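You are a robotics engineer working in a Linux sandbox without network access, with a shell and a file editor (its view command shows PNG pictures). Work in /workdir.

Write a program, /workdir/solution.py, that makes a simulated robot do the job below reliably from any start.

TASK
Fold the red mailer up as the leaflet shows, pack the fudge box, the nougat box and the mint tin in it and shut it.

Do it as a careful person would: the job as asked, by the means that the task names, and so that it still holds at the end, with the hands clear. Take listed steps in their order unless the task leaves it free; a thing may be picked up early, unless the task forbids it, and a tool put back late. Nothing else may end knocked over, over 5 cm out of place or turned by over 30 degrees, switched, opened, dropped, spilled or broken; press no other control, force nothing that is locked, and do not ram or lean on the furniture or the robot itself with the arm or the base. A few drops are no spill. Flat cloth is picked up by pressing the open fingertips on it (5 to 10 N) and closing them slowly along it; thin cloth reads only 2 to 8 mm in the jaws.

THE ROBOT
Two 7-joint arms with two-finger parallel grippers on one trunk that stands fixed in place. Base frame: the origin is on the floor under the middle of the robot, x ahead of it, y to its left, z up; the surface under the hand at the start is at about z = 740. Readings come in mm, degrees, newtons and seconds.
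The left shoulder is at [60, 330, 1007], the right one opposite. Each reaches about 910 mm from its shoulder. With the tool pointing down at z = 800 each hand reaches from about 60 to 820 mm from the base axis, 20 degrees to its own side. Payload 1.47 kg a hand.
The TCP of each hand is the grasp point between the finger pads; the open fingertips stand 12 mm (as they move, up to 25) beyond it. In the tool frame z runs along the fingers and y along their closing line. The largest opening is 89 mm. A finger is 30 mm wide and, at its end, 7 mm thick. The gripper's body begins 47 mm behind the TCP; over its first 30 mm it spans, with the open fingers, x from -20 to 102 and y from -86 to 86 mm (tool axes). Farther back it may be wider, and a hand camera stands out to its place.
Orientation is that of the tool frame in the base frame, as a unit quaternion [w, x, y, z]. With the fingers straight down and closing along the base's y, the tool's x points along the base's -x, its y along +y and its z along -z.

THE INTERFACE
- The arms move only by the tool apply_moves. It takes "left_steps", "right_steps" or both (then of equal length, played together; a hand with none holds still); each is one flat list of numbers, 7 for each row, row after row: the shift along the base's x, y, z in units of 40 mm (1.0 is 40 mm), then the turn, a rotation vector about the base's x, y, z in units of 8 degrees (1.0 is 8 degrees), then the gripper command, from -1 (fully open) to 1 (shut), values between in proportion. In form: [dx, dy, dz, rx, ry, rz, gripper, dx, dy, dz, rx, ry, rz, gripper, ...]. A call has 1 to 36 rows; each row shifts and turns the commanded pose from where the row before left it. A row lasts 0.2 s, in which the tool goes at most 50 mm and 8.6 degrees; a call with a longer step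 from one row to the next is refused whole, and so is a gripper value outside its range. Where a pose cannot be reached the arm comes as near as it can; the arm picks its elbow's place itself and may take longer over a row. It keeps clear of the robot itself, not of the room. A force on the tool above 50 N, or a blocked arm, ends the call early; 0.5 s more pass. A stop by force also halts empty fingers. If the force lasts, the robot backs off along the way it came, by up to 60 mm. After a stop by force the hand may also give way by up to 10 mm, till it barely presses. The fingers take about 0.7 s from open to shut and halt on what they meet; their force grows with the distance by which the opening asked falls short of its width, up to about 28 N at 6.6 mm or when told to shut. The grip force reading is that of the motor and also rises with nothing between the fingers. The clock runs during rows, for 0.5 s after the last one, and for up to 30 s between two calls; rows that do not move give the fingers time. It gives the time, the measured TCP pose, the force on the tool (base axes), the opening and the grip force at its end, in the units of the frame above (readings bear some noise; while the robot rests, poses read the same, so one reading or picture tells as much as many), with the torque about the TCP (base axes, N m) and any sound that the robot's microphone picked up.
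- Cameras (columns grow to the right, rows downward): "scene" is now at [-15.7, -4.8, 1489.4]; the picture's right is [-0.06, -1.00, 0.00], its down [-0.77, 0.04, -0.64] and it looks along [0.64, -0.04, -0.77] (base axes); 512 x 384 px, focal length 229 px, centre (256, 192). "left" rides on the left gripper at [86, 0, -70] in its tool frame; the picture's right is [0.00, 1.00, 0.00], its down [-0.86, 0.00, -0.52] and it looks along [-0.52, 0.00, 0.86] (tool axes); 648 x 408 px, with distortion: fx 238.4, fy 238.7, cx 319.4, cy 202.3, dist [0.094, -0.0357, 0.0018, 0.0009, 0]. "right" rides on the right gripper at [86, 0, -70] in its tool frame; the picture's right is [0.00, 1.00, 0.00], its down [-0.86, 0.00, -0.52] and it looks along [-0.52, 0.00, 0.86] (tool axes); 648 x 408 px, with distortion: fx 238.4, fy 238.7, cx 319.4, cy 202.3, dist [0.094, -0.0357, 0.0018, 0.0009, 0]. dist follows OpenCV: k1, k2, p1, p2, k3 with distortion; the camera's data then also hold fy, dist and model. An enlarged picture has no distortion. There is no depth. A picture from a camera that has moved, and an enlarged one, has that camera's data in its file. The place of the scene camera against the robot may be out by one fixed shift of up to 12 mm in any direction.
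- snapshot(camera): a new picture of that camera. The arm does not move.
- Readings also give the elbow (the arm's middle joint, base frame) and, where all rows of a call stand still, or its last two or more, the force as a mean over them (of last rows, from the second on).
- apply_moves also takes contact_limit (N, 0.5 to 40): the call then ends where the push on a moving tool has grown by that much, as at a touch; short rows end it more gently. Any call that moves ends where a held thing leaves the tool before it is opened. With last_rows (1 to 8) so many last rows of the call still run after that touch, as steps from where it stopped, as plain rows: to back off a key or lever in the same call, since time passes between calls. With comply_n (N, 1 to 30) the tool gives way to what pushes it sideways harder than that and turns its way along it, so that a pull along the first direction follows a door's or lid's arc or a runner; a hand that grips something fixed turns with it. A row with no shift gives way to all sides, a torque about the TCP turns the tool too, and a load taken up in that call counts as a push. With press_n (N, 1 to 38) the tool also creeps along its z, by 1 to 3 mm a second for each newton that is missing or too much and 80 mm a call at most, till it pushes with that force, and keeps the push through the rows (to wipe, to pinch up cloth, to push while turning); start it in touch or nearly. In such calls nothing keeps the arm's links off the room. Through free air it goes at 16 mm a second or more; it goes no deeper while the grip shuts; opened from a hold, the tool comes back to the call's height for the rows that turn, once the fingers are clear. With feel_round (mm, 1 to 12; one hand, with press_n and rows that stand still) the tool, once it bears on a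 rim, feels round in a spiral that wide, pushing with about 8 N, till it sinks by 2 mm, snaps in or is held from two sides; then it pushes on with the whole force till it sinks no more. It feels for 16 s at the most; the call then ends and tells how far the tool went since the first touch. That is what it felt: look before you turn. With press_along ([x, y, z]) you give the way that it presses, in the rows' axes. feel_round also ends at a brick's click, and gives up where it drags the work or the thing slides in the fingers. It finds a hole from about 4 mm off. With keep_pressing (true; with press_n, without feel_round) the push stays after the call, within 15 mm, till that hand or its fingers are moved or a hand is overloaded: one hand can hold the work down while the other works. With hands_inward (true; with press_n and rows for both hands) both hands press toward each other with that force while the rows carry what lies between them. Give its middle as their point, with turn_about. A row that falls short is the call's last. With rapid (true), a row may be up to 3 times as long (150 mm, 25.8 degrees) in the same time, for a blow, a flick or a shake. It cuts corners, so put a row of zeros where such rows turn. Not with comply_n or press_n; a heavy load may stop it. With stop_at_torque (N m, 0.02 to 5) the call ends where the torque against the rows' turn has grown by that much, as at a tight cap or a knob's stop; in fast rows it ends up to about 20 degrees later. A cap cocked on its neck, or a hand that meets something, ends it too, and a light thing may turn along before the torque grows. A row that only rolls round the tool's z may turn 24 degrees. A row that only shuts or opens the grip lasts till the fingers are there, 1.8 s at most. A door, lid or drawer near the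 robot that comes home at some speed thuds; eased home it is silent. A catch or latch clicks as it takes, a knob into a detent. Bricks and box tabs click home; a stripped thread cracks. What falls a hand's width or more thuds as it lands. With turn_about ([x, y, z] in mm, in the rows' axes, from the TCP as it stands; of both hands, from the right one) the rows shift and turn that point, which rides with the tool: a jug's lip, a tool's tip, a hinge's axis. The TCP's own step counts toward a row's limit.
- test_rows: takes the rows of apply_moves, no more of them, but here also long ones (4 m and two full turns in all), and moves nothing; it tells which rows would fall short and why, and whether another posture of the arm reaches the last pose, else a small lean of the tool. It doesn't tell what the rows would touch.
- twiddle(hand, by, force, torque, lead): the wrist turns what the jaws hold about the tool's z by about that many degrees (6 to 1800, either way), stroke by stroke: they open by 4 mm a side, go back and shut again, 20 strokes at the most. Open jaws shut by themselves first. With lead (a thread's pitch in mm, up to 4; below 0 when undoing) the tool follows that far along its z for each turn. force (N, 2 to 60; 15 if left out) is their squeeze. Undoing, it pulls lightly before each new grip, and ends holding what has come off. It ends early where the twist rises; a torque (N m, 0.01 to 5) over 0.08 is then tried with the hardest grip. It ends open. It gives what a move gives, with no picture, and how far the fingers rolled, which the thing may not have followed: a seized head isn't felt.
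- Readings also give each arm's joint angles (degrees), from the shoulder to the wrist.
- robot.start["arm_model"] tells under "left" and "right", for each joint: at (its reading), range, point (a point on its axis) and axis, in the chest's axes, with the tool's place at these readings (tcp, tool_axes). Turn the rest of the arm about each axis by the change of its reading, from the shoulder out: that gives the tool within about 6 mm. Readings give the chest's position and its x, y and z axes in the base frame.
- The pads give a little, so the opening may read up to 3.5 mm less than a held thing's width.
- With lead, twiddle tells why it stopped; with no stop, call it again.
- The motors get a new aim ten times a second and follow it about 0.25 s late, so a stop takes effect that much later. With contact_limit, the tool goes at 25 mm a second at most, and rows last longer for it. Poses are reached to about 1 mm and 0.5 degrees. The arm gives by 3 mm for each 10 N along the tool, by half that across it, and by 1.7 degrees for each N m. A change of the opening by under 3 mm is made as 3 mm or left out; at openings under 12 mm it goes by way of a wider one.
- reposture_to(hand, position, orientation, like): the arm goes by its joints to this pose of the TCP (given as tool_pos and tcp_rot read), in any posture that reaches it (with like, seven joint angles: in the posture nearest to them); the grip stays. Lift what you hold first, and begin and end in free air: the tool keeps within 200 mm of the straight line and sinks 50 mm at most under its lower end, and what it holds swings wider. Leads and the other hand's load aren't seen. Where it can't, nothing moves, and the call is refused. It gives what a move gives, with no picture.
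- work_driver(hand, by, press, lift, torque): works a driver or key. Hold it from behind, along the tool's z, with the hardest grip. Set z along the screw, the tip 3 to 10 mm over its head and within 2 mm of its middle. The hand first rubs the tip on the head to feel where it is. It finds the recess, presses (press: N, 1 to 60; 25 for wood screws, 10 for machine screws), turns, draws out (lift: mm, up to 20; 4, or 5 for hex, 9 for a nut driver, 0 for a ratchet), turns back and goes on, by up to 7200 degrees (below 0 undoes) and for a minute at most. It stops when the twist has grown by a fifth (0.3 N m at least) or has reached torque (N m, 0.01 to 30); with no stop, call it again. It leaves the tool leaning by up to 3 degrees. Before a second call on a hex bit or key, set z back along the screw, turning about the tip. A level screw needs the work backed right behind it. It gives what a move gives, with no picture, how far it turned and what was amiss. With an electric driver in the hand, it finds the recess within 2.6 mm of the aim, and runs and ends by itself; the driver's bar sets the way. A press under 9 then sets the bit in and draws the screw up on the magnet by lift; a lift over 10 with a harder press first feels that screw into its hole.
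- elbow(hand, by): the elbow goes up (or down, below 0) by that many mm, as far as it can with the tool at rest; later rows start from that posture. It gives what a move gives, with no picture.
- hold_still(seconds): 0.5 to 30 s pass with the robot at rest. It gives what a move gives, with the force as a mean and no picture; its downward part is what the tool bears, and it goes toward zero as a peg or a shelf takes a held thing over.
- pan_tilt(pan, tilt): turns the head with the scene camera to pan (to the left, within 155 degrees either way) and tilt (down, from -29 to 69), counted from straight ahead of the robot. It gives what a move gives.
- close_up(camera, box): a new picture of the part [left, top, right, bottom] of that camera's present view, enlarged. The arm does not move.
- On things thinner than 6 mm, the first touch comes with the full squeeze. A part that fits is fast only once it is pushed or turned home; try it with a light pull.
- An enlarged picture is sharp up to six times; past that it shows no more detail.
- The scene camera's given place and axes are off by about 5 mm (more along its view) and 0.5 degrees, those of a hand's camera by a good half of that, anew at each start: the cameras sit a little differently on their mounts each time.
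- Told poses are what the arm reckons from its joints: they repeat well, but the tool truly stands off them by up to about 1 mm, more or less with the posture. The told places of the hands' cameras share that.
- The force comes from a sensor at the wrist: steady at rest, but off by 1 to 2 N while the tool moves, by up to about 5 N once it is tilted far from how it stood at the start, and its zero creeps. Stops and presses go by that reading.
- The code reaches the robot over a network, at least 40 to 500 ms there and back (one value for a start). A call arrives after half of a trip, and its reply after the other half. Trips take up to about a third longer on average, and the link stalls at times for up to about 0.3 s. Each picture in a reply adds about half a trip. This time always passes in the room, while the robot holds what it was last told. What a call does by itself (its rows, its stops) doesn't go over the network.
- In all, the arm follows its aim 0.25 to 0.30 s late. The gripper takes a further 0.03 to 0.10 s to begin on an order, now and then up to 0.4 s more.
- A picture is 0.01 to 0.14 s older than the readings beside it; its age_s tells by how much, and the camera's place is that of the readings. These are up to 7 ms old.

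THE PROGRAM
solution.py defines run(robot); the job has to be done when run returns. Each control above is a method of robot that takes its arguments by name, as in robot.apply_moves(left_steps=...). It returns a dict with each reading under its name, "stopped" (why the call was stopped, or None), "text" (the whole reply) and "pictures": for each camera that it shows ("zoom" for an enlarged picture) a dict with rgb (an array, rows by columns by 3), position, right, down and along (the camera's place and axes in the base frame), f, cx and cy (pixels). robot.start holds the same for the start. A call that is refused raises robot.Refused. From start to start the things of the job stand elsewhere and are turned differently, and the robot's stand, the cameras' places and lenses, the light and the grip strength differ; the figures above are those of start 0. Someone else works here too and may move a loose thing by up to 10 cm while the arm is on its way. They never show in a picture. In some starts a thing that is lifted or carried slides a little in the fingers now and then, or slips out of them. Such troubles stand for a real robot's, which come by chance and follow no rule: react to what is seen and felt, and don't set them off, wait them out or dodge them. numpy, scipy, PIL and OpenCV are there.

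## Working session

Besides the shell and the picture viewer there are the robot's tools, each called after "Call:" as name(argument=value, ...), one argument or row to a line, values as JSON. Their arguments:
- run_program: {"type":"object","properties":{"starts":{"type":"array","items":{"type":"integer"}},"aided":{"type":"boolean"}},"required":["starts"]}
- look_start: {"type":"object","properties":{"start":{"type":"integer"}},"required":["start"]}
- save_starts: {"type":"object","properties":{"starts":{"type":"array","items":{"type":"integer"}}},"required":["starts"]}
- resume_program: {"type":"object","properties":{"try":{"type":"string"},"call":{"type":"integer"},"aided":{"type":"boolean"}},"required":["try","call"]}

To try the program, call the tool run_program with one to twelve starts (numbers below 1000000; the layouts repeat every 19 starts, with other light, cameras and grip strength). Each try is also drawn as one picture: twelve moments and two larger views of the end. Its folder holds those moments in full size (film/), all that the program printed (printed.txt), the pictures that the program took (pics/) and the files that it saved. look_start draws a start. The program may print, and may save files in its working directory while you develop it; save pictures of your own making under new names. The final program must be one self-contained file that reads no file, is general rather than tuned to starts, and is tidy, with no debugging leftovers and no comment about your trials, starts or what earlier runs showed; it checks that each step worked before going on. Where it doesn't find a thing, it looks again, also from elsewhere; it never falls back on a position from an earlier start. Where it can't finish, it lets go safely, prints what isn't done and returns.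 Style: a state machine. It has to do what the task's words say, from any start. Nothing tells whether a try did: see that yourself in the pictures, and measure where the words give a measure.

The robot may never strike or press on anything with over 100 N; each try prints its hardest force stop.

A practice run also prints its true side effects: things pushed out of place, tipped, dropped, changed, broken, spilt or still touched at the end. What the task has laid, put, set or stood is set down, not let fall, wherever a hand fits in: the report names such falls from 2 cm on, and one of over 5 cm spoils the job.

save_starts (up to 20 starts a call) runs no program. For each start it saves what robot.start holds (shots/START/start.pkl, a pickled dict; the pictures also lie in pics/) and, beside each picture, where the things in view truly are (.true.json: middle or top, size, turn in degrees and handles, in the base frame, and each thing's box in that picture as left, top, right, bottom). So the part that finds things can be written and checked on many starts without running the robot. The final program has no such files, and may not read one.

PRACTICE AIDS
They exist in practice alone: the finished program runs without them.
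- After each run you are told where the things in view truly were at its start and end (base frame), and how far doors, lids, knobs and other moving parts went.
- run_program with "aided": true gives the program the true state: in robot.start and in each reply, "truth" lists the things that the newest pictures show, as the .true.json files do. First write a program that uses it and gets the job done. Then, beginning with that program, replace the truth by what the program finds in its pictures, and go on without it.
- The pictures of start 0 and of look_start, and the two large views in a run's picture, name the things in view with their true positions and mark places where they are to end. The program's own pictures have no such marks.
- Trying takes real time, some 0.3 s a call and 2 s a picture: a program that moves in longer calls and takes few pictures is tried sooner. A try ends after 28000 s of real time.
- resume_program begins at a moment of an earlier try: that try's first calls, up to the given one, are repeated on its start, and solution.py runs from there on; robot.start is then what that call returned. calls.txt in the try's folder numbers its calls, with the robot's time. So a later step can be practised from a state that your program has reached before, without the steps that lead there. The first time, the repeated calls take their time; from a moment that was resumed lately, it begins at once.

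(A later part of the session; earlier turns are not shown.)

```bash
cd /workdir && ls && cat src/core.py
```

```text
__pycache__
b.sh
dev.py
e.py
e1.py
fake.py
last.sh
lay.py
lib0.py
mont.py
off.py
pics
runs
shots
sim.py
solution.py
src
start0
summ.py
t1.py
t2.py
t3.py
t4.py
t5.py
vis.py
import numpy as np
import cv2
from scipy.spatial.transform import Rotation

# ---------------------------------------------------------------- geometry

MIRROR = np.diag([1.0, -1.0, 1.0])
AXES = {"x": (1.0, 0.0, 0.0), "y": (0.0, 1.0, 0.0), "z": (0.0, 0.0, 1.0)}
OPEN = 88.9
POSTURE = [-30.0, 25.0, 55.0, 125.0, 0.0, 55.0, -90.0]  # elbow outward, every joint far from its ends


def sin(deg):
    return np.sin(np.radians(deg))


def cos(deg):
    return np.cos(np.radians(deg))


def rot(axis, deg):
    axis = np.array(AXES[axis] if isinstance(axis, str) else axis, float)
    return Rotation.from_rotvec(axis * np.radians(deg)).as_matrix()


def from_quat(q):
    return Rotation.from_quat([q[1], q[2], q[3], q[0]]).as_matrix()


def turn_between(a, b):
    """Rotation vector, in degrees, that takes orientation a to b."""
    return np.degrees(Rotation.from_matrix(b @ a.T).as_rotvec())


def tool(camera, back=0.0, out=0.0):
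    """Fingers down with the camera at that azimuth, the wrist then leaning out (+Y) and back (+X)."""
    return rot("y", back) @ rot("x", -out) @ rot("z", camera) @ np.diag([1.0, -1.0, -1.0])


def tip_length(opening):
    """How far the fingertips stand beyond the TCP; the fingers swing on 55 mm links."""
    return np.sqrt(55.0 ** 2 - (opening / 2 - 8.9) ** 2) - 29.6


class Frame:
    def __init__(self, origin=(0, 0, 0), axes=np.eye(3)):
        self.origin = np.array(origin, float)
        self.axes = np.array(axes, float)

    @property
    def yaw(self):
        return np.degrees(np.arctan2(self.axes[1, 0], self.axes[0, 0]))

    def out(self, points):
        return np.asarray(points, float) @ self.axes.T + self.origin

    def into(self, points):
        return (np.asarray(points, float) - self.origin) @ self.axes

    def turned(self, axis, deg, about=(0, 0, 0)):
        """The frame turned about one of its own axes, laid through its point `about`."""
        axes = self.axes @ rot(axis, deg)
        return Frame(self.out(about) - axes @ np.array(about, float), axes)


class Pose:
    """The fingertips' middle, shifted by `offset` (tool axes), at `point`; written for the left hand."""

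    def __init__(self, point, axes, opening, offset=(0, 0, 0)):
        self.point = np.array(point, float)
        self.axes = axes
        self.opening = opening
        self.offset = np.array(offset, float)

    def moved(self, shift=(0, 0, 0), draw=0.0, opening=None):
        """The same pose shifted, drawn back along the fingers, or with another opening."""
        return Pose(self.point + shift - draw * self.axes[:, 2], self.axes,
                    self.opening if opening is None else opening, self.offset)


class Trouble(Exception):
    """A step did not work."""


# ---------------------------------------------------------------- arms

class Hand:
    def __init__(self, name, side):
        self.name = name
        self.side = side
        self.flip = np.eye(3) if side > 0 else MIRROR
        self.position = self.axes = self.opening = None

    def target(self, pose, frame):
        """TCP position, axes and opening in the base frame."""
        axes = frame.axes @ self.flip @ pose.axes @ self.flip
        reach = self.flip @ pose.offset + (0, 0, tip_length(pose.opening))
        return frame.out(self.flip @ pose.point) - axes @ reach, axes, pose.opening


class Arms:
    def __init__(self, robot):
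        self.robot = robot
        self.left, self.right = Hand("left", 1), Hand("right", -1)
        self.hands = (self.left, self.right)
        self.reply = robot.start if "left_tool_pos" in robot.start else robot.hold_still(seconds=0.5)
        for hand in self.hands:
            self.adopt(hand)
            self.hand_opening(hand)

    def hand_opening(self, hand):
        hand.opening = 0.0 if self.read(hand, "grasp_force") > 15 else float(self.read(hand, "opening"))

    def other(self, hand):
        return self.right if hand is self.left else self.left

    def read(self, hand, what):
        return np.array(self.reply[f"{hand.name}_{what}"], float)

    def adopt(self, hand):
        hand.position = self.read(hand, "tool_pos")
        hand.axes = from_quat(self.read(hand, "tcp_rot"))

    def tip(self, hand, frame, offset=(0, 0, 0)):
        """Where the fingertips are, as a Pose would give it."""
        reach = hand.flip @ np.array(offset, float) + (0, 0, tip_length(self.read(hand, "opening")))
        point = self.read(hand, "tool_pos") + from_quat(self.read(hand, "tcp_rot")) @ reach
        return hand.flip @ frame.into(point)

    def force(self, hand, frame):
        return hand.flip @ (self.read(hand, "ft_force") @ frame.axes)

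    def wait(self, seconds):
        self.reply = self.robot.hold_still(seconds=seconds)

    def move(self, frame, paths, step=30.0, turn=7.5, touch=None):
        """Lead each hand through its poses, `step` mm a row. Returns whether a touch of `touch` N ended it."""
        paths = {hand: path if isinstance(path, list) else [path] for hand, path in paths.items()}
        legs = [{hand: hand.target(path[min(k, len(path) - 1)], frame) for hand, path in paths.items()}
                for k in range(max(map(len, paths.values())))]
        return self.follow(legs, step, turn, touch)

    def shift(self, hand, by):
        self.follow([{hand: (hand.position + by, hand.axes, hand.opening)}], 15.0, 7.5)

    def follow(self, legs, step, turn, touch=None):
        hands = list(legs[0])
        marks = []
        now = {hand: (hand.position, hand.axes, hand.opening) for hand in hands}
        for leg in legs:
            count = int(np.ceil(max(1.0, *(np.linalg.norm(leg[h][0] - now[h][0]) / step for h in hands),
                                    *(np.linalg.norm(turn_between(now[h][1], leg[h][1])) / turn for h in hands))))
            for k in range(1, count + 1):
                marks.append({h: (now[h][0] + (leg[h][0] - now[h][0]) * k / count,
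                                  Rotation.from_rotvec(np.radians(turn_between(now[h][1], leg[h][1])) * k / count)
                                  .as_matrix() @ now[h][1],
                                  now[h][2] + (leg[h][2] - now[h][2]) * k / count) for h in hands})
            now = leg
        for _ in range(6):
            marks, stop = self.play(marks, touch)
            if not marks and not stop:
                return False
            if stop and "left the tool" not in stop:
                if touch:
                    return True
                raise Trouble(f"an arm was stopped: {stop}")
            marks = marks or [now]
        raise Trouble("an arm kept stopping")

    def play(self, marks, touch):
        """Send the marks as rows. Returns those not reached and why."""
        options = {"contact_limit": touch} if touch else {}
        while marks:
            batch, marks = marks[:36], marks[36:]
            steps = {}
            for hand in batch[0]:
                rows = []
                for mark in batch:
                    position, axes, opening = mark[hand]
                    rows += [*(position - hand.position) / 40, *turn_between(hand.axes, axes) / 8,
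                             np.clip(1 - 2 * opening / OPEN, -1, 1)]
                    hand.position, hand.axes, hand.opening = position, axes, opening
                steps[hand.name + "_steps"] = [float(value) for value in rows]
            self.reply = self.robot.apply_moves(**steps, **options)
            if self.reply["stopped"]:
                for hand in batch[0]:
                    self.adopt(hand)
                gaps = [sum(np.linalg.norm(mark[h][0] - h.position) + np.linalg.norm(turn_between(h.axes, mark[h][1]))
                            for h in mark) for mark in batch]
                return batch[int(np.argmin(gaps)):] + marks, str(self.reply["stopped"])
            if "out of reach" in self.reply["text"]:
                for hand in batch[0]:
                    self.adopt(hand)
                raise Trouble("a pose is out of reach")
        return [], None

    def unwind(self, hand, frame, pose):
        """Go to a pose in free air, into the posture that leaves the joints the most room."""
        position, axes, _ = hand.target(pose, frame)
        x, y, z, w = Rotation.from_matrix(axes).as_quat()
        self.reply = self.robot.reposture_to(hand=hand.name, position=[float(v) for v in position],
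                                             orientation=[float(v) for v in (w, x, y, z)], like=POSTURE)
        self.adopt(hand)

    def grip(self, hand, opening):
        """Move the fingers alone and wait for them. Returns the opening that they come to."""
        hand.opening = opening
        self.play([{hand: (hand.position, hand.axes, opening)}], None)
        return float(self.read(hand, "opening"))
```

```bash
cd /workdir && cat src/job.py
```

```text
# ---------------------------------------------------------------- poses on the mailer, for the left hand

FINGER = np.array([(0, 0, 0), (0, 4, 0), (0, 13, -8.5)])  # a fingertip's outline, from its pad's edge
LOOK = Pose((-40, 190, 170), tool(-90, 0, 62), 80)
SURVEY = [Pose((30, 170, 230), tool(-165), OPEN), Pose((110, 140, 240), tool(-25, 0, 10), OPEN),
          Pose((30, 200, 210), tool(-90, 0, 60), OPEN)]
HOLD_DOWN = Pose((0, 84, 61), tool(-90, 0, 86), 70, (-15, 0, 0))
INSET = 72.0  # of the floor's middle from the table's edge, so that the front wall overhangs


def on_front_wall(angle, along, normal=0.0, y=0.0):
    """A point `along` the front wall from its crease and `normal` off its middle plane, inward."""
    return np.array([-HALF_X - along * cos(angle) + normal * sin(angle), y,
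                     CARD / 2 + along * sin(angle) + normal * cos(angle)])


def on_back_wall(angle, along, normal=0.0, y=0.0):
    return on_front_wall(angle, along, normal, y) * (-1, 1, 1)


def under_front_wall(angle):
    """One finger's pad under the front wall's rim."""
    lean = np.interp(angle, (0, 90, 135), (35, 38, 45))
    overlap = np.interp(angle, (0, 55), (14, 11))
    axes = tool(-90, -lean)
    if angle < 90 - lean:
        return Pose(on_front_wall(angle, WALL, -CARD / 2, 30) + overlap * axes[:, 2], axes, 28, (0, 14, 0))
    return Pose(on_front_wall(angle, WALL - overlap, -CARD / 2, 30), axes, 28, (0, 14, 0))


def handle(angle, opening=0.0):
    """The grip on the front wall, with the wall at that angle."""
    return Pose(on_front_wall(angle, 27, 0, 40), tool(-90, angle - 90, 32), opening)


def behind_flap(angle):
    """Shut fingers behind the flap, with the back wall, lid and flap in line at that angle."""
    return Pose(on_back_wall(angle, 176, -9, 52), tool(-90, 0, 65), 0)


def behind_back_wall(angle, y=66.0):
    return Pose(on_back_wall(angle, 40, -CARD / 2, y), tool(-90, 0, 68), 0, (0, 13, 0))


def behind_ear(back, wall, angle, radius=30.0):
    """A fingertip's corner behind a front or back ear that is folded to that angle."""
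    point = on_front_wall(wall, 23, radius * sin(angle), 85 + radius * cos(angle)) * (-1 if back else 1, 1, 1)
    swing = np.interp(angle, (20, 100), (0, 25)) if back else 0
    return Pose(point, rot("z", swing) @ tool(-90, 0, 55 if back else 45), 0, (15, 0, 0))


def against_side(point, normal, lean, opening):
    """The inner finger touching the side's outer face at that point."""
    axes, profile = tool(-180, 0, lean), FINGER * (1, -1, 1)
    return Pose(point, axes, opening, profile[np.argmin(profile @ axes.T @ normal)] - (0, opening / 2, 0))


def raising_side(angle):
    """Shut fingers under the side, which is straight and raised to that angle."""
    along, normal = np.array([0, cos(angle), sin(angle)]), np.array([0, sin(angle), -cos(angle)])
    lean = np.interp(angle, (20, 70), (38, 18))
    crease = np.array([np.interp(angle, (20, 60), (-26, -16)), HALF_Y, CARD / 2]) + normal * CARD / 2
    if angle < 90 - lean:
        return Pose(crease + 121.5 * along, tool(-180, 0, lean), 0, (0, -13, -16))
    return against_side(crease + 108 * along, normal, lean, 0)


def rolling_side(angle):
    """The inner finger rolling the inner wall over by that angle, the outer finger backing the outer wall."""
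    along, normal = np.array([0, -sin(angle), cos(angle)]), np.array([0, cos(angle), sin(angle)])
    crease = np.array([-16, HALF_Y - 6.5 * sin(angle / 2), 59.75 + 6.5 * cos(angle / 2)])
    point = crease + 42 * along + normal * CARD / 2
    lean = np.interp(angle, (0, 90, 150), (18, 15, 0))
    opening = (92 - point[1]) / cos(lean) if angle >= 90 else np.interp(angle, (0, 60), (0, 53))
    return against_side(point, normal, lean, opening)


def swinging(part, angle, opening=None):
    """The front finger on a wing or the flap, folded to that angle; in the lid's frame.

    Unless the opening is given, the rear finger keeps behind the lid and backs it at the last.
    """
    crease, outward, lean, ahead, aside = {"wing": ((0, 77, 52), (0, 1, 0), 88, 36, 32),
                                           "flap": ((0, -10, LID), (0, 0, 1), 0, 40, 34)}[part]
    axes, outward, forward = tool(-90, 0, lean), np.array(outward, float), np.array([-1.0, 0, 0])
    normal = outward * sin(angle) - forward * cos(angle)
    point = crease + aside * cos(angle) * outward + ahead * sin(angle) * forward + normal * CARD / 2
    if opening is None:
        opening = ahead + 14.0 if angle < 100 else np.interp(angle, (100, 130), (14, 2)) - point[0]
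    profile = FINGER if opening else np.vstack([FINGER, FINGER * (1, -1, 1)])
    return Pose(point, axes, opening, profile[np.argmin(profile @ axes.T @ normal)] + (0, opening / 2, 0))


def astride(wall, gape, flap, depth):
    """Upright fingers astride the flap's crease: one on the lid, which gapes by that angle, one on the flap."""
    crease = on_back_wall(wall, WALL) + LID * np.array([-cos(gape), 0, sin(gape)])
    rear = crease[0] + (depth * cos(gape) + CARD / 2) / sin(gape)
    front = crease[0] - (depth * cos(flap - gape) + CARD / 2) / sin(flap - gape)
    return Pose(((rear + front) / 2, -10, crease[2] - depth), tool(-90), rear - front)


def on_lid(x, z):
    """The rear fingertip at that place over the lid."""
    return Pose((x, -10, z), tool(-90), 75, (0, -37.5, 0))


# ---------------------------------------------------------------- the job

class Job:
    """Each state is a method that does one step, checks it and names the next state."""

    def __init__(self, robot):
        self.robot = robot
        self.arms = Arms(robot)
        self.left, self.right = self.arms.hands
        self.mailer = {"x": 550.0, "y": 0.0, "z": 740.0, "yaw": 0.0}  # with its creases and the cameras' mounts
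        self.items = [Item("fudge box", (74, 40, 20), None, -1), Item("mint tin", (60, 40, 18), GREEN, 1),
                      Item("nougat box", (76, 36, 19), BLUE, 0)]
        self.packed = []
        self.views = []
        self.bench = None  # where the mailer is worked on
        self.holder = self.held_at = None  # the hand on the front wall, and the mailer's frame when it took hold
        self.load = None  # the hand that carries an item, and its grip

    def run(self, state="survey"):
        failures = {}
        while state != "done":
            try:
                state = getattr(self, state)()
            except (Trouble, self.robot.Refused) as trouble:
                failures[state] = failures.get(state, 0) + 1
                print(f"{state.replace('_', ' ')}: {trouble}")
                if not self.clear_hands() or failures[state] > (5 if state == "pack" else 2):
                    print(f"Not done: {state.replace('_', ' ')} and all that follows. The mailer is not shut.")
                    return
        print("The mailer is folded, packed and shut.")

    # -- moving

    @property
    def box(self):
        return placed(self.mailer)

    def go(self, hand, path, frame=None, **options):
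        return self.arms.move(frame or self.box, {hand: path}, **options)

    def press(self, hand, pose, by, frame=None):
        """Press down at the pose, aiming `by` past it."""
        self.go(hand, pose.moved((0, 0, 10)), frame, step=15)
        before = self.arms.read(hand, "ft_force")[2]
        self.go(hand, pose.moved(by), frame, step=3.5)
        if self.arms.read(hand, "ft_force")[2] - before < 4:
            raise Trouble("the fingers met nothing to press on")

    def take_hold(self, hand):
        """Grip the front wall and set it upright."""
        if self.holder is not hand:
            self.let_go()
            self.look("front wall")
            grip = handle(self.mailer["front wall"], 36)
            self.go(hand, [grip.moved(draw=110), grip.moved(draw=60)])
            self.go(hand, grip, step=15)
            self.holder, self.held_at = hand, self.box
            if not 1 < self.arms.grip(hand, 0) < 6:
                raise Trouble("the front wall is not in the jaws")
            self.go(hand, handle(90), turn=4)
            self.rest_angle, self.mailer["front wall"] = self.mailer["front wall"], 90.0

    def let_go(self):
        if self.holder:
            hand, self.holder = self.holder, None
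            self.go(hand, handle(self.rest_angle), self.held_at, turn=4)
            self.arms.grip(hand, 36)
            self.go(hand, handle(self.rest_angle, 36).moved(draw=70), self.held_at, step=15)
            self.mailer["front wall"] = self.rest_angle

    def clear_hands(self):
        """Let go of everything and draw back. Returns whether that worked."""
        try:
            if self.load:
                self.put_back()
            for hand in sorted(self.arms.hands, key=lambda hand: hand is self.holder):
                if hand is self.holder:
                    self.let_go()
                elif hand.position[2] < self.mailer["z"] + 160:
                    self.arms.grip(hand, min(OPEN, max(hand.opening, self.arms.read(hand, "opening")) + 16))
                    self.arms.shift(hand, -75 * hand.axes[:, 2] + (0, 0, 10))
                self.arms.shift(hand, (0, 0, max(0.0, self.mailer["z"] + 240 - hand.position[2])))
        except (Trouble, self.robot.Refused) as trouble:
            print(f"drawing back: {trouble}")
            return False
        return True

    # -- looking

    def snap(self, camera):
        return View(camera, self.robot.snapshot(camera=camera)["pictures"][camera])

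    def look(self, *creases):
        """Measure where the mailer is and how those creases stand, with the cameras of the free hands."""
        free = [hand for hand in self.arms.hands if hand is not self.holder]
        for shift in ((0, 0, 0), (-30, 30, 90)):
            self.arms.move(self.box, {hand: LOOK.moved(shift) for hand in free})
            self.views = [self.snap(hand.name) for hand in free]
            state, share = self.measure(self.mailer, creases)
            if share < 0.6:
                state, share = self.measure(search_mailer(self.views, self.mailer, (126, 126), 32)[0], creases)
            if share >= 0.6:
                self.mailer = state
                return
        raise Trouble("the mailer doesn't look as it should")

    def measure(self, guess, creases):
        spread = {"x": 8, "y": 8, "yaw": 3, **dict.fromkeys(creases, 10)}
        state, _ = fit(self.views, mailer_faces, RED, guess, spread, (14, 10, 7))
        state.update({crease: guess.get(crease, 0.0) for crease in creases})
        for crease in creases:
            state[crease] = likeliest_angle(self.views, state, crease, state[crease] + np.arange(-96, 49, 8))
        return fit(self.views, mailer_faces, RED, state, spread, (10, 7, 5, 3, 3))

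    def expect(self, crease, low, high):
        if not low <= self.mailer[crease] <= high:
            raise Trouble(f"the {crease} stands at {self.mailer[crease]:.0f} degrees")

    # -- states: getting ready

    def survey(self):
        """Find the blank and the items, and calibrate the hands' cameras on the blank."""
        whole = {**self.mailer, "x": 550.0, "y": 0.0, "yaw": 0.0}
        for pan in (0, 30, -30):
            self.robot.pan_tilt(pan=pan, tilt=50)
            rough, score = search_mailer([self.snap(name) for name in ("scene", "left", "right")], whole, (300, 400), 88)
            if score > 0.8:
                break
        else:
            raise Trouble("the mailer is not to be seen")
        over = placed({**rough, "yaw": 0})
        for hand in sorted(self.arms.hands, key=lambda hand: hand.side * (rough["y"] - hand.position[1]), reverse=True):
            self.arms.unwind(hand, over, SURVEY[0])
        views = []
        for pose in SURVEY:
            self.arms.move(over, {hand: pose for hand in self.arms.hands})
            views += [self.snap(hand.name) for hand in self.arms.hands]
        mounts = {(hand.name, name): 3.0 if "shift" in name else 0.4 for hand in self.arms.hands for name in MOUNT}
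        state, share = fit(views, mailer_faces, RED, search_mailer(views[:2], rough, (112, 112), 24)[0],
                           {"x": 8, "y": 8, "z": 3, "yaw": 3, **mounts}, (14, 10, 7, 5, 3, 3, 2))
        if share < 0.7:
            raise Trouble("the pictures of the blank don't agree")
        self.mailer = state
        for item in self.items:
            item.search(views[:2], {**state, "x": state["x"] + 40}, (170, 450))
        return "find_edge"

    def find_edge(self):
        """Feel for the table's front edge, and choose a place on it with room on both sides."""
        over = placed({**self.mailer, "yaw": 0})
        left, right = (over.out(hand.flip @ self.feel_edge(hand, over)) for hand in self.arms.hands)
        yaw = np.degrees(np.arctan2(right[0] - left[0], left[1] - right[1]))
        edge = placed({**self.mailer, "x": (left[0] + right[0]) / 2, "yaw": yaw})
        sides = [edge.into(placed(item.state).origin)[1] for item in self.items if item.state]
        low, high = max([y for y in sides if y < 0], default=-290), min([y for y in sides if y > 0], default=290)
        least, most = low + 290, high - 270
        y = np.clip(-self.mailer["y"], least, most) if least < most else (least + most) / 2
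        self.bench = Frame(edge.out((INSET, np.clip(y, -80, 80), 0)), edge.axes)
        return "align"

    def feel_edge(self, hand, frame):
        for x in (-190, -230, -270):
            above = Pose((x, 120, 25), tool(-90), 0)
            self.go(hand, [above.moved((0, 0, 60)), above.moved((0, 0, -15))], frame)
            if not self.go(hand, above.moved((0, 0, -39)), frame, step=3, touch=4):
                touched = self.go(hand, above.moved((110, 0, -39)), frame, step=1.5, touch=4)
                tip = self.arms.tip(hand, frame)
                self.go(hand, [Pose(tip + (-10, 0, z), above.axes, 0) for z in (0, 100)], frame)
                if touched:
                    return tip + (14, 0, 0)
                break
        raise Trouble("the table's edge is not to be felt")

    def align(self):
        """Slide the flat blank to the bench under two fingertips."""
        press = Pose((0, 0, CARD), tool(-90), 70)
        for _ in range(7):
            self.look()
            box = self.box
            shift, turn = self.bench.origin - box.origin, self.bench.yaw - box.yaw
            if np.all(np.abs(shift @ self.bench.axes) < (3.5, 8, 5)) and abs(turn) < 1.5:
                return "raise_front_wall"
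            goal = Frame(box.origin + 1.1 * shift * (1, 1, 0), rot("z", box.yaw + np.clip(1.1 * turn, -40, 40)))
            self.go(self.left, press.moved((0, 0, 60)))
            self.press(self.left, press, (0, 0, -5.5))
            self.go(self.left, press.moved((0, 0, -5.5)), goal, step=8, turn=2.5)
            self.go(self.left, press.moved((0, 0, 40)), goal, step=10)
            self.mailer.update(x=self.bench.origin[0], y=self.bench.origin[1], yaw=box.yaw + np.clip(turn, -36, 36))
        raise Trouble("the blank doesn't stay at the table's edge")
< truncated lines 297-310 >
...d((-4, 0, 0))], step=8)
        self.go(lifter, [under_front_wall(a) for a in (10, 20, 35, 55, 75, 95, 115, 128, 138) if a > first], step=5)
        self.arms.wait(8)
        self.go(lifter, [under_front_wall(a) for a in (120, 100, 80, 65)] + [under_front_wall(65).moved(draw=50)], step=10)
        self.go(holder, hold.moved((0, 0, 30)), step=10)
        self.arms.move(self.box, {holder: hold.moved((0, 80, 110)), lifter: start.moved((-25, 80, 130))})
        self.mailer["front wall"] = 79.0
        self.look("front wall")
        self.expect("front wall", 66, 100)
        return "raise_back_wall"

    def raise_back_wall(self):
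        holder, lifter = self.right, self.left
        self.look("front wall", "back wall")
        first = max(9.0, self.mailer["back wall"] - 8)
        start = behind_flap(first)
        if first > 9:
            self.go(lifter, [start.moved((0, 110, 30)), start.moved((0, 60, 0)), start], step=15)
        else:
            self.tip_onto(holder, lifter, start)
        floor = Pose((-2, 10, CARD), tool(-90, 0, 15), 0, (-15, 0, 0))
        side = Pose((0, 170, CARD), tool(-90, 0, 35), 50, (-15, 0, 0))
        if first < 30:
            self.go(holder, floor.moved((0, 25, 75)))
            self.press(holder, floor, (0, 0, -6))
            self.go(lifter, [behind_flap(a) for a in [*np.arange(first + 6, 81, 5), *range(75, 34, -5)]], step=16)
            self.go(holder, [floor.moved((0, 5, 20)), floor.moved((0, 80, 40))])
        self.press(holder, side, (0, -3, -7))
        self.go(lifter, [behind_flap(a) for a in np.linspace(max(first, 35), 146, 23)], step=16)
        self.arms.wait(8)
        self.go(lifter, [behind_flap(a) for a in range(140, 69, -5)] + [behind_flap(70).moved((0, 110, 0))], step=16)
        self.go(holder, side.moved((0, 0, 40)), step=10)
        self.mailer["back wall"] = 81.0
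        self.look("front wall", "back wall", "lid")
        self.expect("back wall", 68, 100)
        return "fold_left_ears"

    def tip_onto(self, holder, lifter, peg):
        """Rock the blank over the table's edge, so that the flap lifts and the other hand gets under it."""
        self.take_hold(holder)
        brink = Frame(self.bench.out((21 - INSET, 0, 0)), self.bench.axes)
        self.arms.move(brink, {holder: handle(85), lifter: peg.moved((0, 60, 60))}, step=15)
        self.go(holder, handle(90), brink.turned("y", -13, (-21, 0, 0)), turn=3)
        self.go(lifter, [peg.moved((0, 50, 0)), peg], brink, step=15)
        self.go(holder, handle(85), brink, turn=3)
        self.held_at = Frame(self.bench.out((4, 0, 0)), self.bench.axes)
        self.arms.move(self.held_at, {holder: handle(85), lifter: peg}, step=10)
        self.mailer.update(x=self.held_at.origin[0], y=self.held_at.origin[1], yaw=self.held_at.yaw)
        self.let_go()

    def fold_left_ears(self):
        self.fold_ears(self.left)
        return "fold_right_ears"

    def fold_right_ears(self):
        self.fold_ears(self.right)
        return "right_back_wall"

    def fold_ears(self, hand):
        self.take_hold(self.arms.other(hand))
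        ears = [f"{hand.name} front ear", f"{hand.name} back ear"]
        self.look("back wall")
        for back, ear in enumerate(ears):
            if self.mailer.get(ear, 0) < 60:
                wall, far = (np.clip(self.mailer["back wall"], 70, 80), 150) if back else (90, 140)
                start = behind_ear(back, wall, -40, 38)
                self.go(hand, [start.moved((0, 60, 25)), start])
                self.go(hand, [behind_ear(back, wall, a) for a in range(-10, far + 1, 10)], step=6)
                self.arms.wait(6)
                self.go(hand, [behind_ear(back, wall, a) for a in range(far - 20, 49, -20)], step=12)
                self.go(hand, behind_ear(back, wall, 50).moved((0, 70, 25)))
                self.mailer[ear] = 86.0
        self.look("back wall", *ears)
        for ear in ears:
            self.expect(ear, 60, 140)

    def right_back_wall(self):
        """Folding the ears draws the back wall open; it has to stand upright before the sides close."""
        self.take_hold(self.left)
        self.look("back wall")
        first = self.mailer["back wall"] - 14
        self.go(self.right, [behind_back_wall(first, 175).moved((0, 0, 20)), behind_back_wall(first, 130), behind_back_wall(first)], step=20)
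        self.go(self.right, [behind_back_wall(80), behind_back_wall(94)], step=4)
        self.arms.wait(4)
        self.go(self.right, [behind_back_wall(70), behind_back_wall(65, 130), behind_back_wall(65, 175).moved((0, 0, 20))], step=15)
        self.mailer["back wall"] = 83.0
        self.look("back wall")
        self.expect("back wall", 78.5, 100)
        return "fold_right_side"

    def fold_right_side(self):
        self.fold_side(self.right)
        return "fold_left_side"

    def fold_left_side(self):
        self.fold_side(self.left)
        self.let_go()
        return "pack"

    def fold_side(self, hand):
        """Raise a side, roll its inner wall down over the ears and press the tab home."""
        holder = self.arms.other(hand)
        creases = [f"{hand.name} {part}" for part in ("outer wall", "wall top", "inner wall")]
        self.take_hold(holder)
        self.look("back wall", *creases)
        start = raising_side(13)
        self.go(hand, [start.moved((0, 25, 130)), start.moved((0, 25, 40))])
        self.go(holder, handle(90), self.held_at.turned("x", 7.5 * hand.side, (0, -95 * hand.side, 0)), turn=2)
        self.go(hand, [start.moved((0, 20, 0)), start], step=10)
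        self.go(holder, handle(90).moved((0, 0, -2)), self.held_at, turn=2)
        self.go(hand, [raising_side(a) for a in range(20, 91, 10)] + [rolling_side(a) for a in (15, 30, 45)], step=10)
        self.go(hand, [rolling_side(a) for a in (60, 75, 90, 105, 120, 135, 150, 160, 168, 175)], step=5)
        pinch = Pose((-16, 84.75, rolling_side(180).point[2]), tool(-180), 0)
        self.go(hand, pinch.moved(opening=12), step=2)
        self.arms.grip(hand, 0)
        self.go(hand, pinch.moved((0, 0, -14)), step=1.5)
        self.arms.grip(hand, 26)
        self.go(hand, pinch.moved((0, 0, 60), opening=26), step=15)
        self.arms.grip(hand, 0)
        top = Pose((-14, 82, 61), tool(-180), 0)
        self.press(hand, top, (0, 0, -8))
        self.arms.wait(1.5)
        self.go(hand, [top.moved((0, 0, 20)), top.moved((-10, 60, 70))], step=20)
        self.mailer.update(dict.fromkeys(creases, 90.0))
        self.rest_angle = 90.0
        self.look("back wall", creases[0])
        self.expect(creases[0], 83, 97)

    # -- states: packing

    def pack(self):
        """Pack the next item: the two outer ones first, then the one between them."""
        self.look("back wall", "lid")
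        if len(self.packed) == len(self.items):
            return "fold_lid_parts"
        item = self.items[len(self.packed)]
        hand, grip = self.pick(item)
        self.place(hand, item, grip)
        return "pack"

    def pick(self, item):
        """Grip the item across its width and lift it. Returns the hand and its grip, in the item's frame."""
        length, width, height = item.size
        grip = Pose((-7, 0, 7 if item.slot else height - 8.5), tool(-180, -8), width + 12)
        if not item.state:
            self.search_table(item)
        hand = self.left if self.box.into(placed(item.state).origin)[1] > 0 else self.right
        aimed = None
        for _ in range(5):
            yaw = (item.state["yaw"] * hand.side + 55) % 180 - 55
            frame = placed({**item.state, "yaw": yaw * hand.side})
            if aimed and np.linalg.norm(frame.origin - aimed.origin) < 6 and abs(frame.yaw - aimed.yaw) < 8:
                break
            self.go(hand, [grip.moved((0, 0, 75 if aimed else 130), opening=OPEN)], frame)
            aimed = frame
            if not item.search([self.snap(hand.name)], item.state, (126, 126)):
                item.state = None
                raise Trouble(f"the {item.name} is not where it was")
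        self.go(hand, grip.moved((0, 0, 30)), frame, step=15)
        if self.go(hand, grip, frame, step=4, touch=8):
            raise Trouble(f"the fingers landed on the {item.name}")
        if not width - 5 < self.arms.grip(hand, width - 3) < width + 3:
            raise Trouble(f"the {item.name} is not in the jaws")
        self.load = hand, grip.moved(opening=width - 3), frame
        self.go(hand, self.load[1].moved((0, 0, 45)), frame, step=10)
        return self.load[:2]

    def search_table(self, item):
        for shift in ((30, 0, 0), (130, 130, 30)):
            self.arms.move(self.box, {hand: SURVEY[0].moved(shift) for hand in self.arms.hands})
            views = [self.snap(hand.name) for hand in self.arms.hands]
            self.arms.move(self.box, {hand: LOOK for hand in self.arms.hands})
            if item.search(views, {**self.mailer, "x": self.mailer["x"] + 150}, (230, 520)):
                return
        raise Trouble(f"the {item.name} is not to be seen")

    def put_back(self):
        (hand, grip, frame), self.load = self.load, None
        self.arms.shift(hand, (0, 0, max(0.0, self.mailer["z"] + 100 - hand.position[2])))
        self.go(hand, [grip.moved((0, 0, 80)), grip.moved((0, 0, 20))], frame)
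        self.go(hand, grip, frame, step=3, touch=4)

    def place(self, hand, item, grip):
        """Set the item down inside. Beside a wall the hand leans inward, since the fingers' backs slope."""
        length, width, height = item.size
        if item.slot:
            spot = Frame(self.box.out((3, item.slot * (23 + width / 2), CARD)), self.box.axes)
            spot = spot.turned("x", 15 * item.slot, (0, -item.slot * width / 2, 0))
        else:
            middle = np.mean([self.box.into(placed(other.state).origin)[1] for other in self.packed])
            spot = Frame(self.box.out((3, middle, 25.5 - grip.point[2])), self.box.axes)

        def shifted(x, y, z):
            return Frame(spot.origin + self.box.axes @ (x, y * hand.side, z), spot.axes)

        self.go(hand, grip.moved((0, 0, 80)), self.load[2], step=15)
        self.go(hand, grip, shifted(-25, 190, 80), step=20, turn=6)
        self.go(hand, grip, shifted(-25, 0, 78), step=20)
        self.go(hand, grip, shifted(-2, 0, 68), step=10)
        self.go(hand, grip, shifted(0, 0, 30), step=5, touch=5)
        self.go(hand, grip, shifted(0, 0, 0), step=2.5, touch=4)
        self.arms.grip(hand, width + 6)
        self.load = None
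        self.go(hand, grip.moved(opening=width + 6), shifted(-2, 0, 30), step=8)
        self.go(hand, grip.moved(opening=width + 6), shifted(-30, 0, 130))
        self.look()
        if not item.search(self.views, {**self.mailer, "z": self.mailer["z"] + CARD}, (21, 63)):
            item.state = None
            raise Trouble(f"the {item.name} is not in the mailer")
        self.packed.append(item)

    # -- states: shutting

    def lid_frame(self):
        """Origin on the lid's crease, Z up the lid, X out of its back."""
        wall = self.mailer["back wall"]
        return Frame(self.box.out(on_back_wall(wall, WALL)), self.box.axes @ rot("y", 90 - wall - self.mailer["lid"]))

    def fold_lid_parts(self):
        """The wings are folded far, to clear the side walls; the flap only a little, so that it will hold the lid."""
        left, right = self.arms.hands
        self.look("back wall", "lid")
        lid = self.lid_frame()
        hold, between = Pose((0, 60, 54), tool(-90, 0, 88), 44), Pose((40, 170, 160), tool(-90, 0, 50), 0)
        self.arms.move(lid, {left: [hold.moved(draw=100), hold.moved(draw=12)], right: between}, step=20)
        self.go(left, hold.moved(opening=14), lid, step=4)
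        if not 1 < self.arms.grip(left, 0) < 6:
            raise Trouble("the lid is not in the jaws")
        self.crease(right, lid, "flap", 120)
        self.go(right, [swinging("flap", 40, 0).moved(draw=40), between], lid)
        self.fold_wing(right, lid)
        self.go(right, HOLD_DOWN.moved((0, 50, 10)), step=15)
        self.press(right, HOLD_DOWN, (0, 0, -7))
        self.arms.grip(left, 20)
        self.go(left, [hold.moved(draw=25, opening=20), hold.moved(draw=85, opening=30)], lid, step=15)
        self.fold_wing(left, lid)
        self.go(right, [HOLD_DOWN.moved((0, 0, 8)), HOLD_DOWN.moved((0, 70, 15))], step=10)
        self.mailer.update({"flap": 57.0, "left wing": 94.0, "right wing": 94.0})
        self.look("back wall", "lid", "flap", "left wing", "right wing")
        self.expect("flap", 40, 90)
        self.expect("left wing", 82, 125)
        self.expect("right wing", 82, 125)
        return "shut_lid"

    def crease(self, hand, lid, part, far):
        """Bend a wing or the flap over with shut fingers."""
        start = swinging(part, 0, 0).moved((14, 0, 0))
        self.go(hand, [start.moved(draw=50), start], lid, step=20)
        self.go(hand, [swinging(part, a, 0) for a in np.linspace(0, far, 9)], lid, step=7)
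        self.go(hand, [swinging(part, a, 0) for a in np.linspace(far, 40, 5)[1:]], lid, step=12)

    def fold_wing(self, hand, lid):
        self.crease(hand, lid, "wing", 140)
        self.go(hand, swinging("wing", 40), lid, step=12)
        self.arms.grip(hand, hand.opening)
        self.go(hand, [swinging("wing", a) for a in (60, 80, 100, 115, 130, 145, 165)], lid, step=6)
        self.arms.wait(4)
        back = [swinging("wing", a) for a in (140, 120, 100, 75)]
        self.go(hand, back + [back[-1].moved(draw=70)], lid, step=12)

    def shut_lid(self):
        """Lead the lid down with the flap bent in, so that it passes inside the front wall, and press it shut."""
        left, right = self.arms.hands
        self.look("back wall", "lid", "flap")
        wall = self.mailer["back wall"]
        gape = 180 - wall - self.mailer["lid"]
        self.go(right, HOLD_DOWN.moved((0, 60, 12)), step=20)
        self.press(right, HOLD_DOWN, (0, 0, -7))
        self.go(left, [Pose((30, 150, 225), tool(-90, 0, 30), 50), Pose((30, -10, 215), tool(-90), 50)])
        if gape > 30:
            first = astride(wall, gape, 113, np.interp(gape, (46, 65, 90), (28, 22, 12)))
            wide = first.moved((10, 0, 0), opening=first.opening + 16)
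            self.go(left, wide.moved((0, 0, 45)))
            ways = [way for way in ((65, 108, 22), (46, 113, 28), (35, 115, 28), (24, 110, 20)) if way[0] < gape - 5]
            self.go(left, [wide, first] + [astride(min(wall, 88), *way) for way in ways], step=5)
        else:
            self.go(left, on_lid(5, 100))
        self.go(left, [on_lid(5, 70), on_lid(-10, 63), on_lid(-20, 53)], step=4)
        self.arms.wait(10)
        self.go(left, [on_lid(-20, 75), on_lid(-20, 130)], step=10)
        self.go(right, [HOLD_DOWN.moved((0, 0, 8)), HOLD_DOWN.moved((0, 70, 15))], step=10)
        self.mailer.update({"back wall": 90.0, "lid": 91.0, "flap": 89.0})
        self.look("lid")
        self.expect("lid", 85, 100)
        return "done"


def run(robot):
    Job(robot).run()
```

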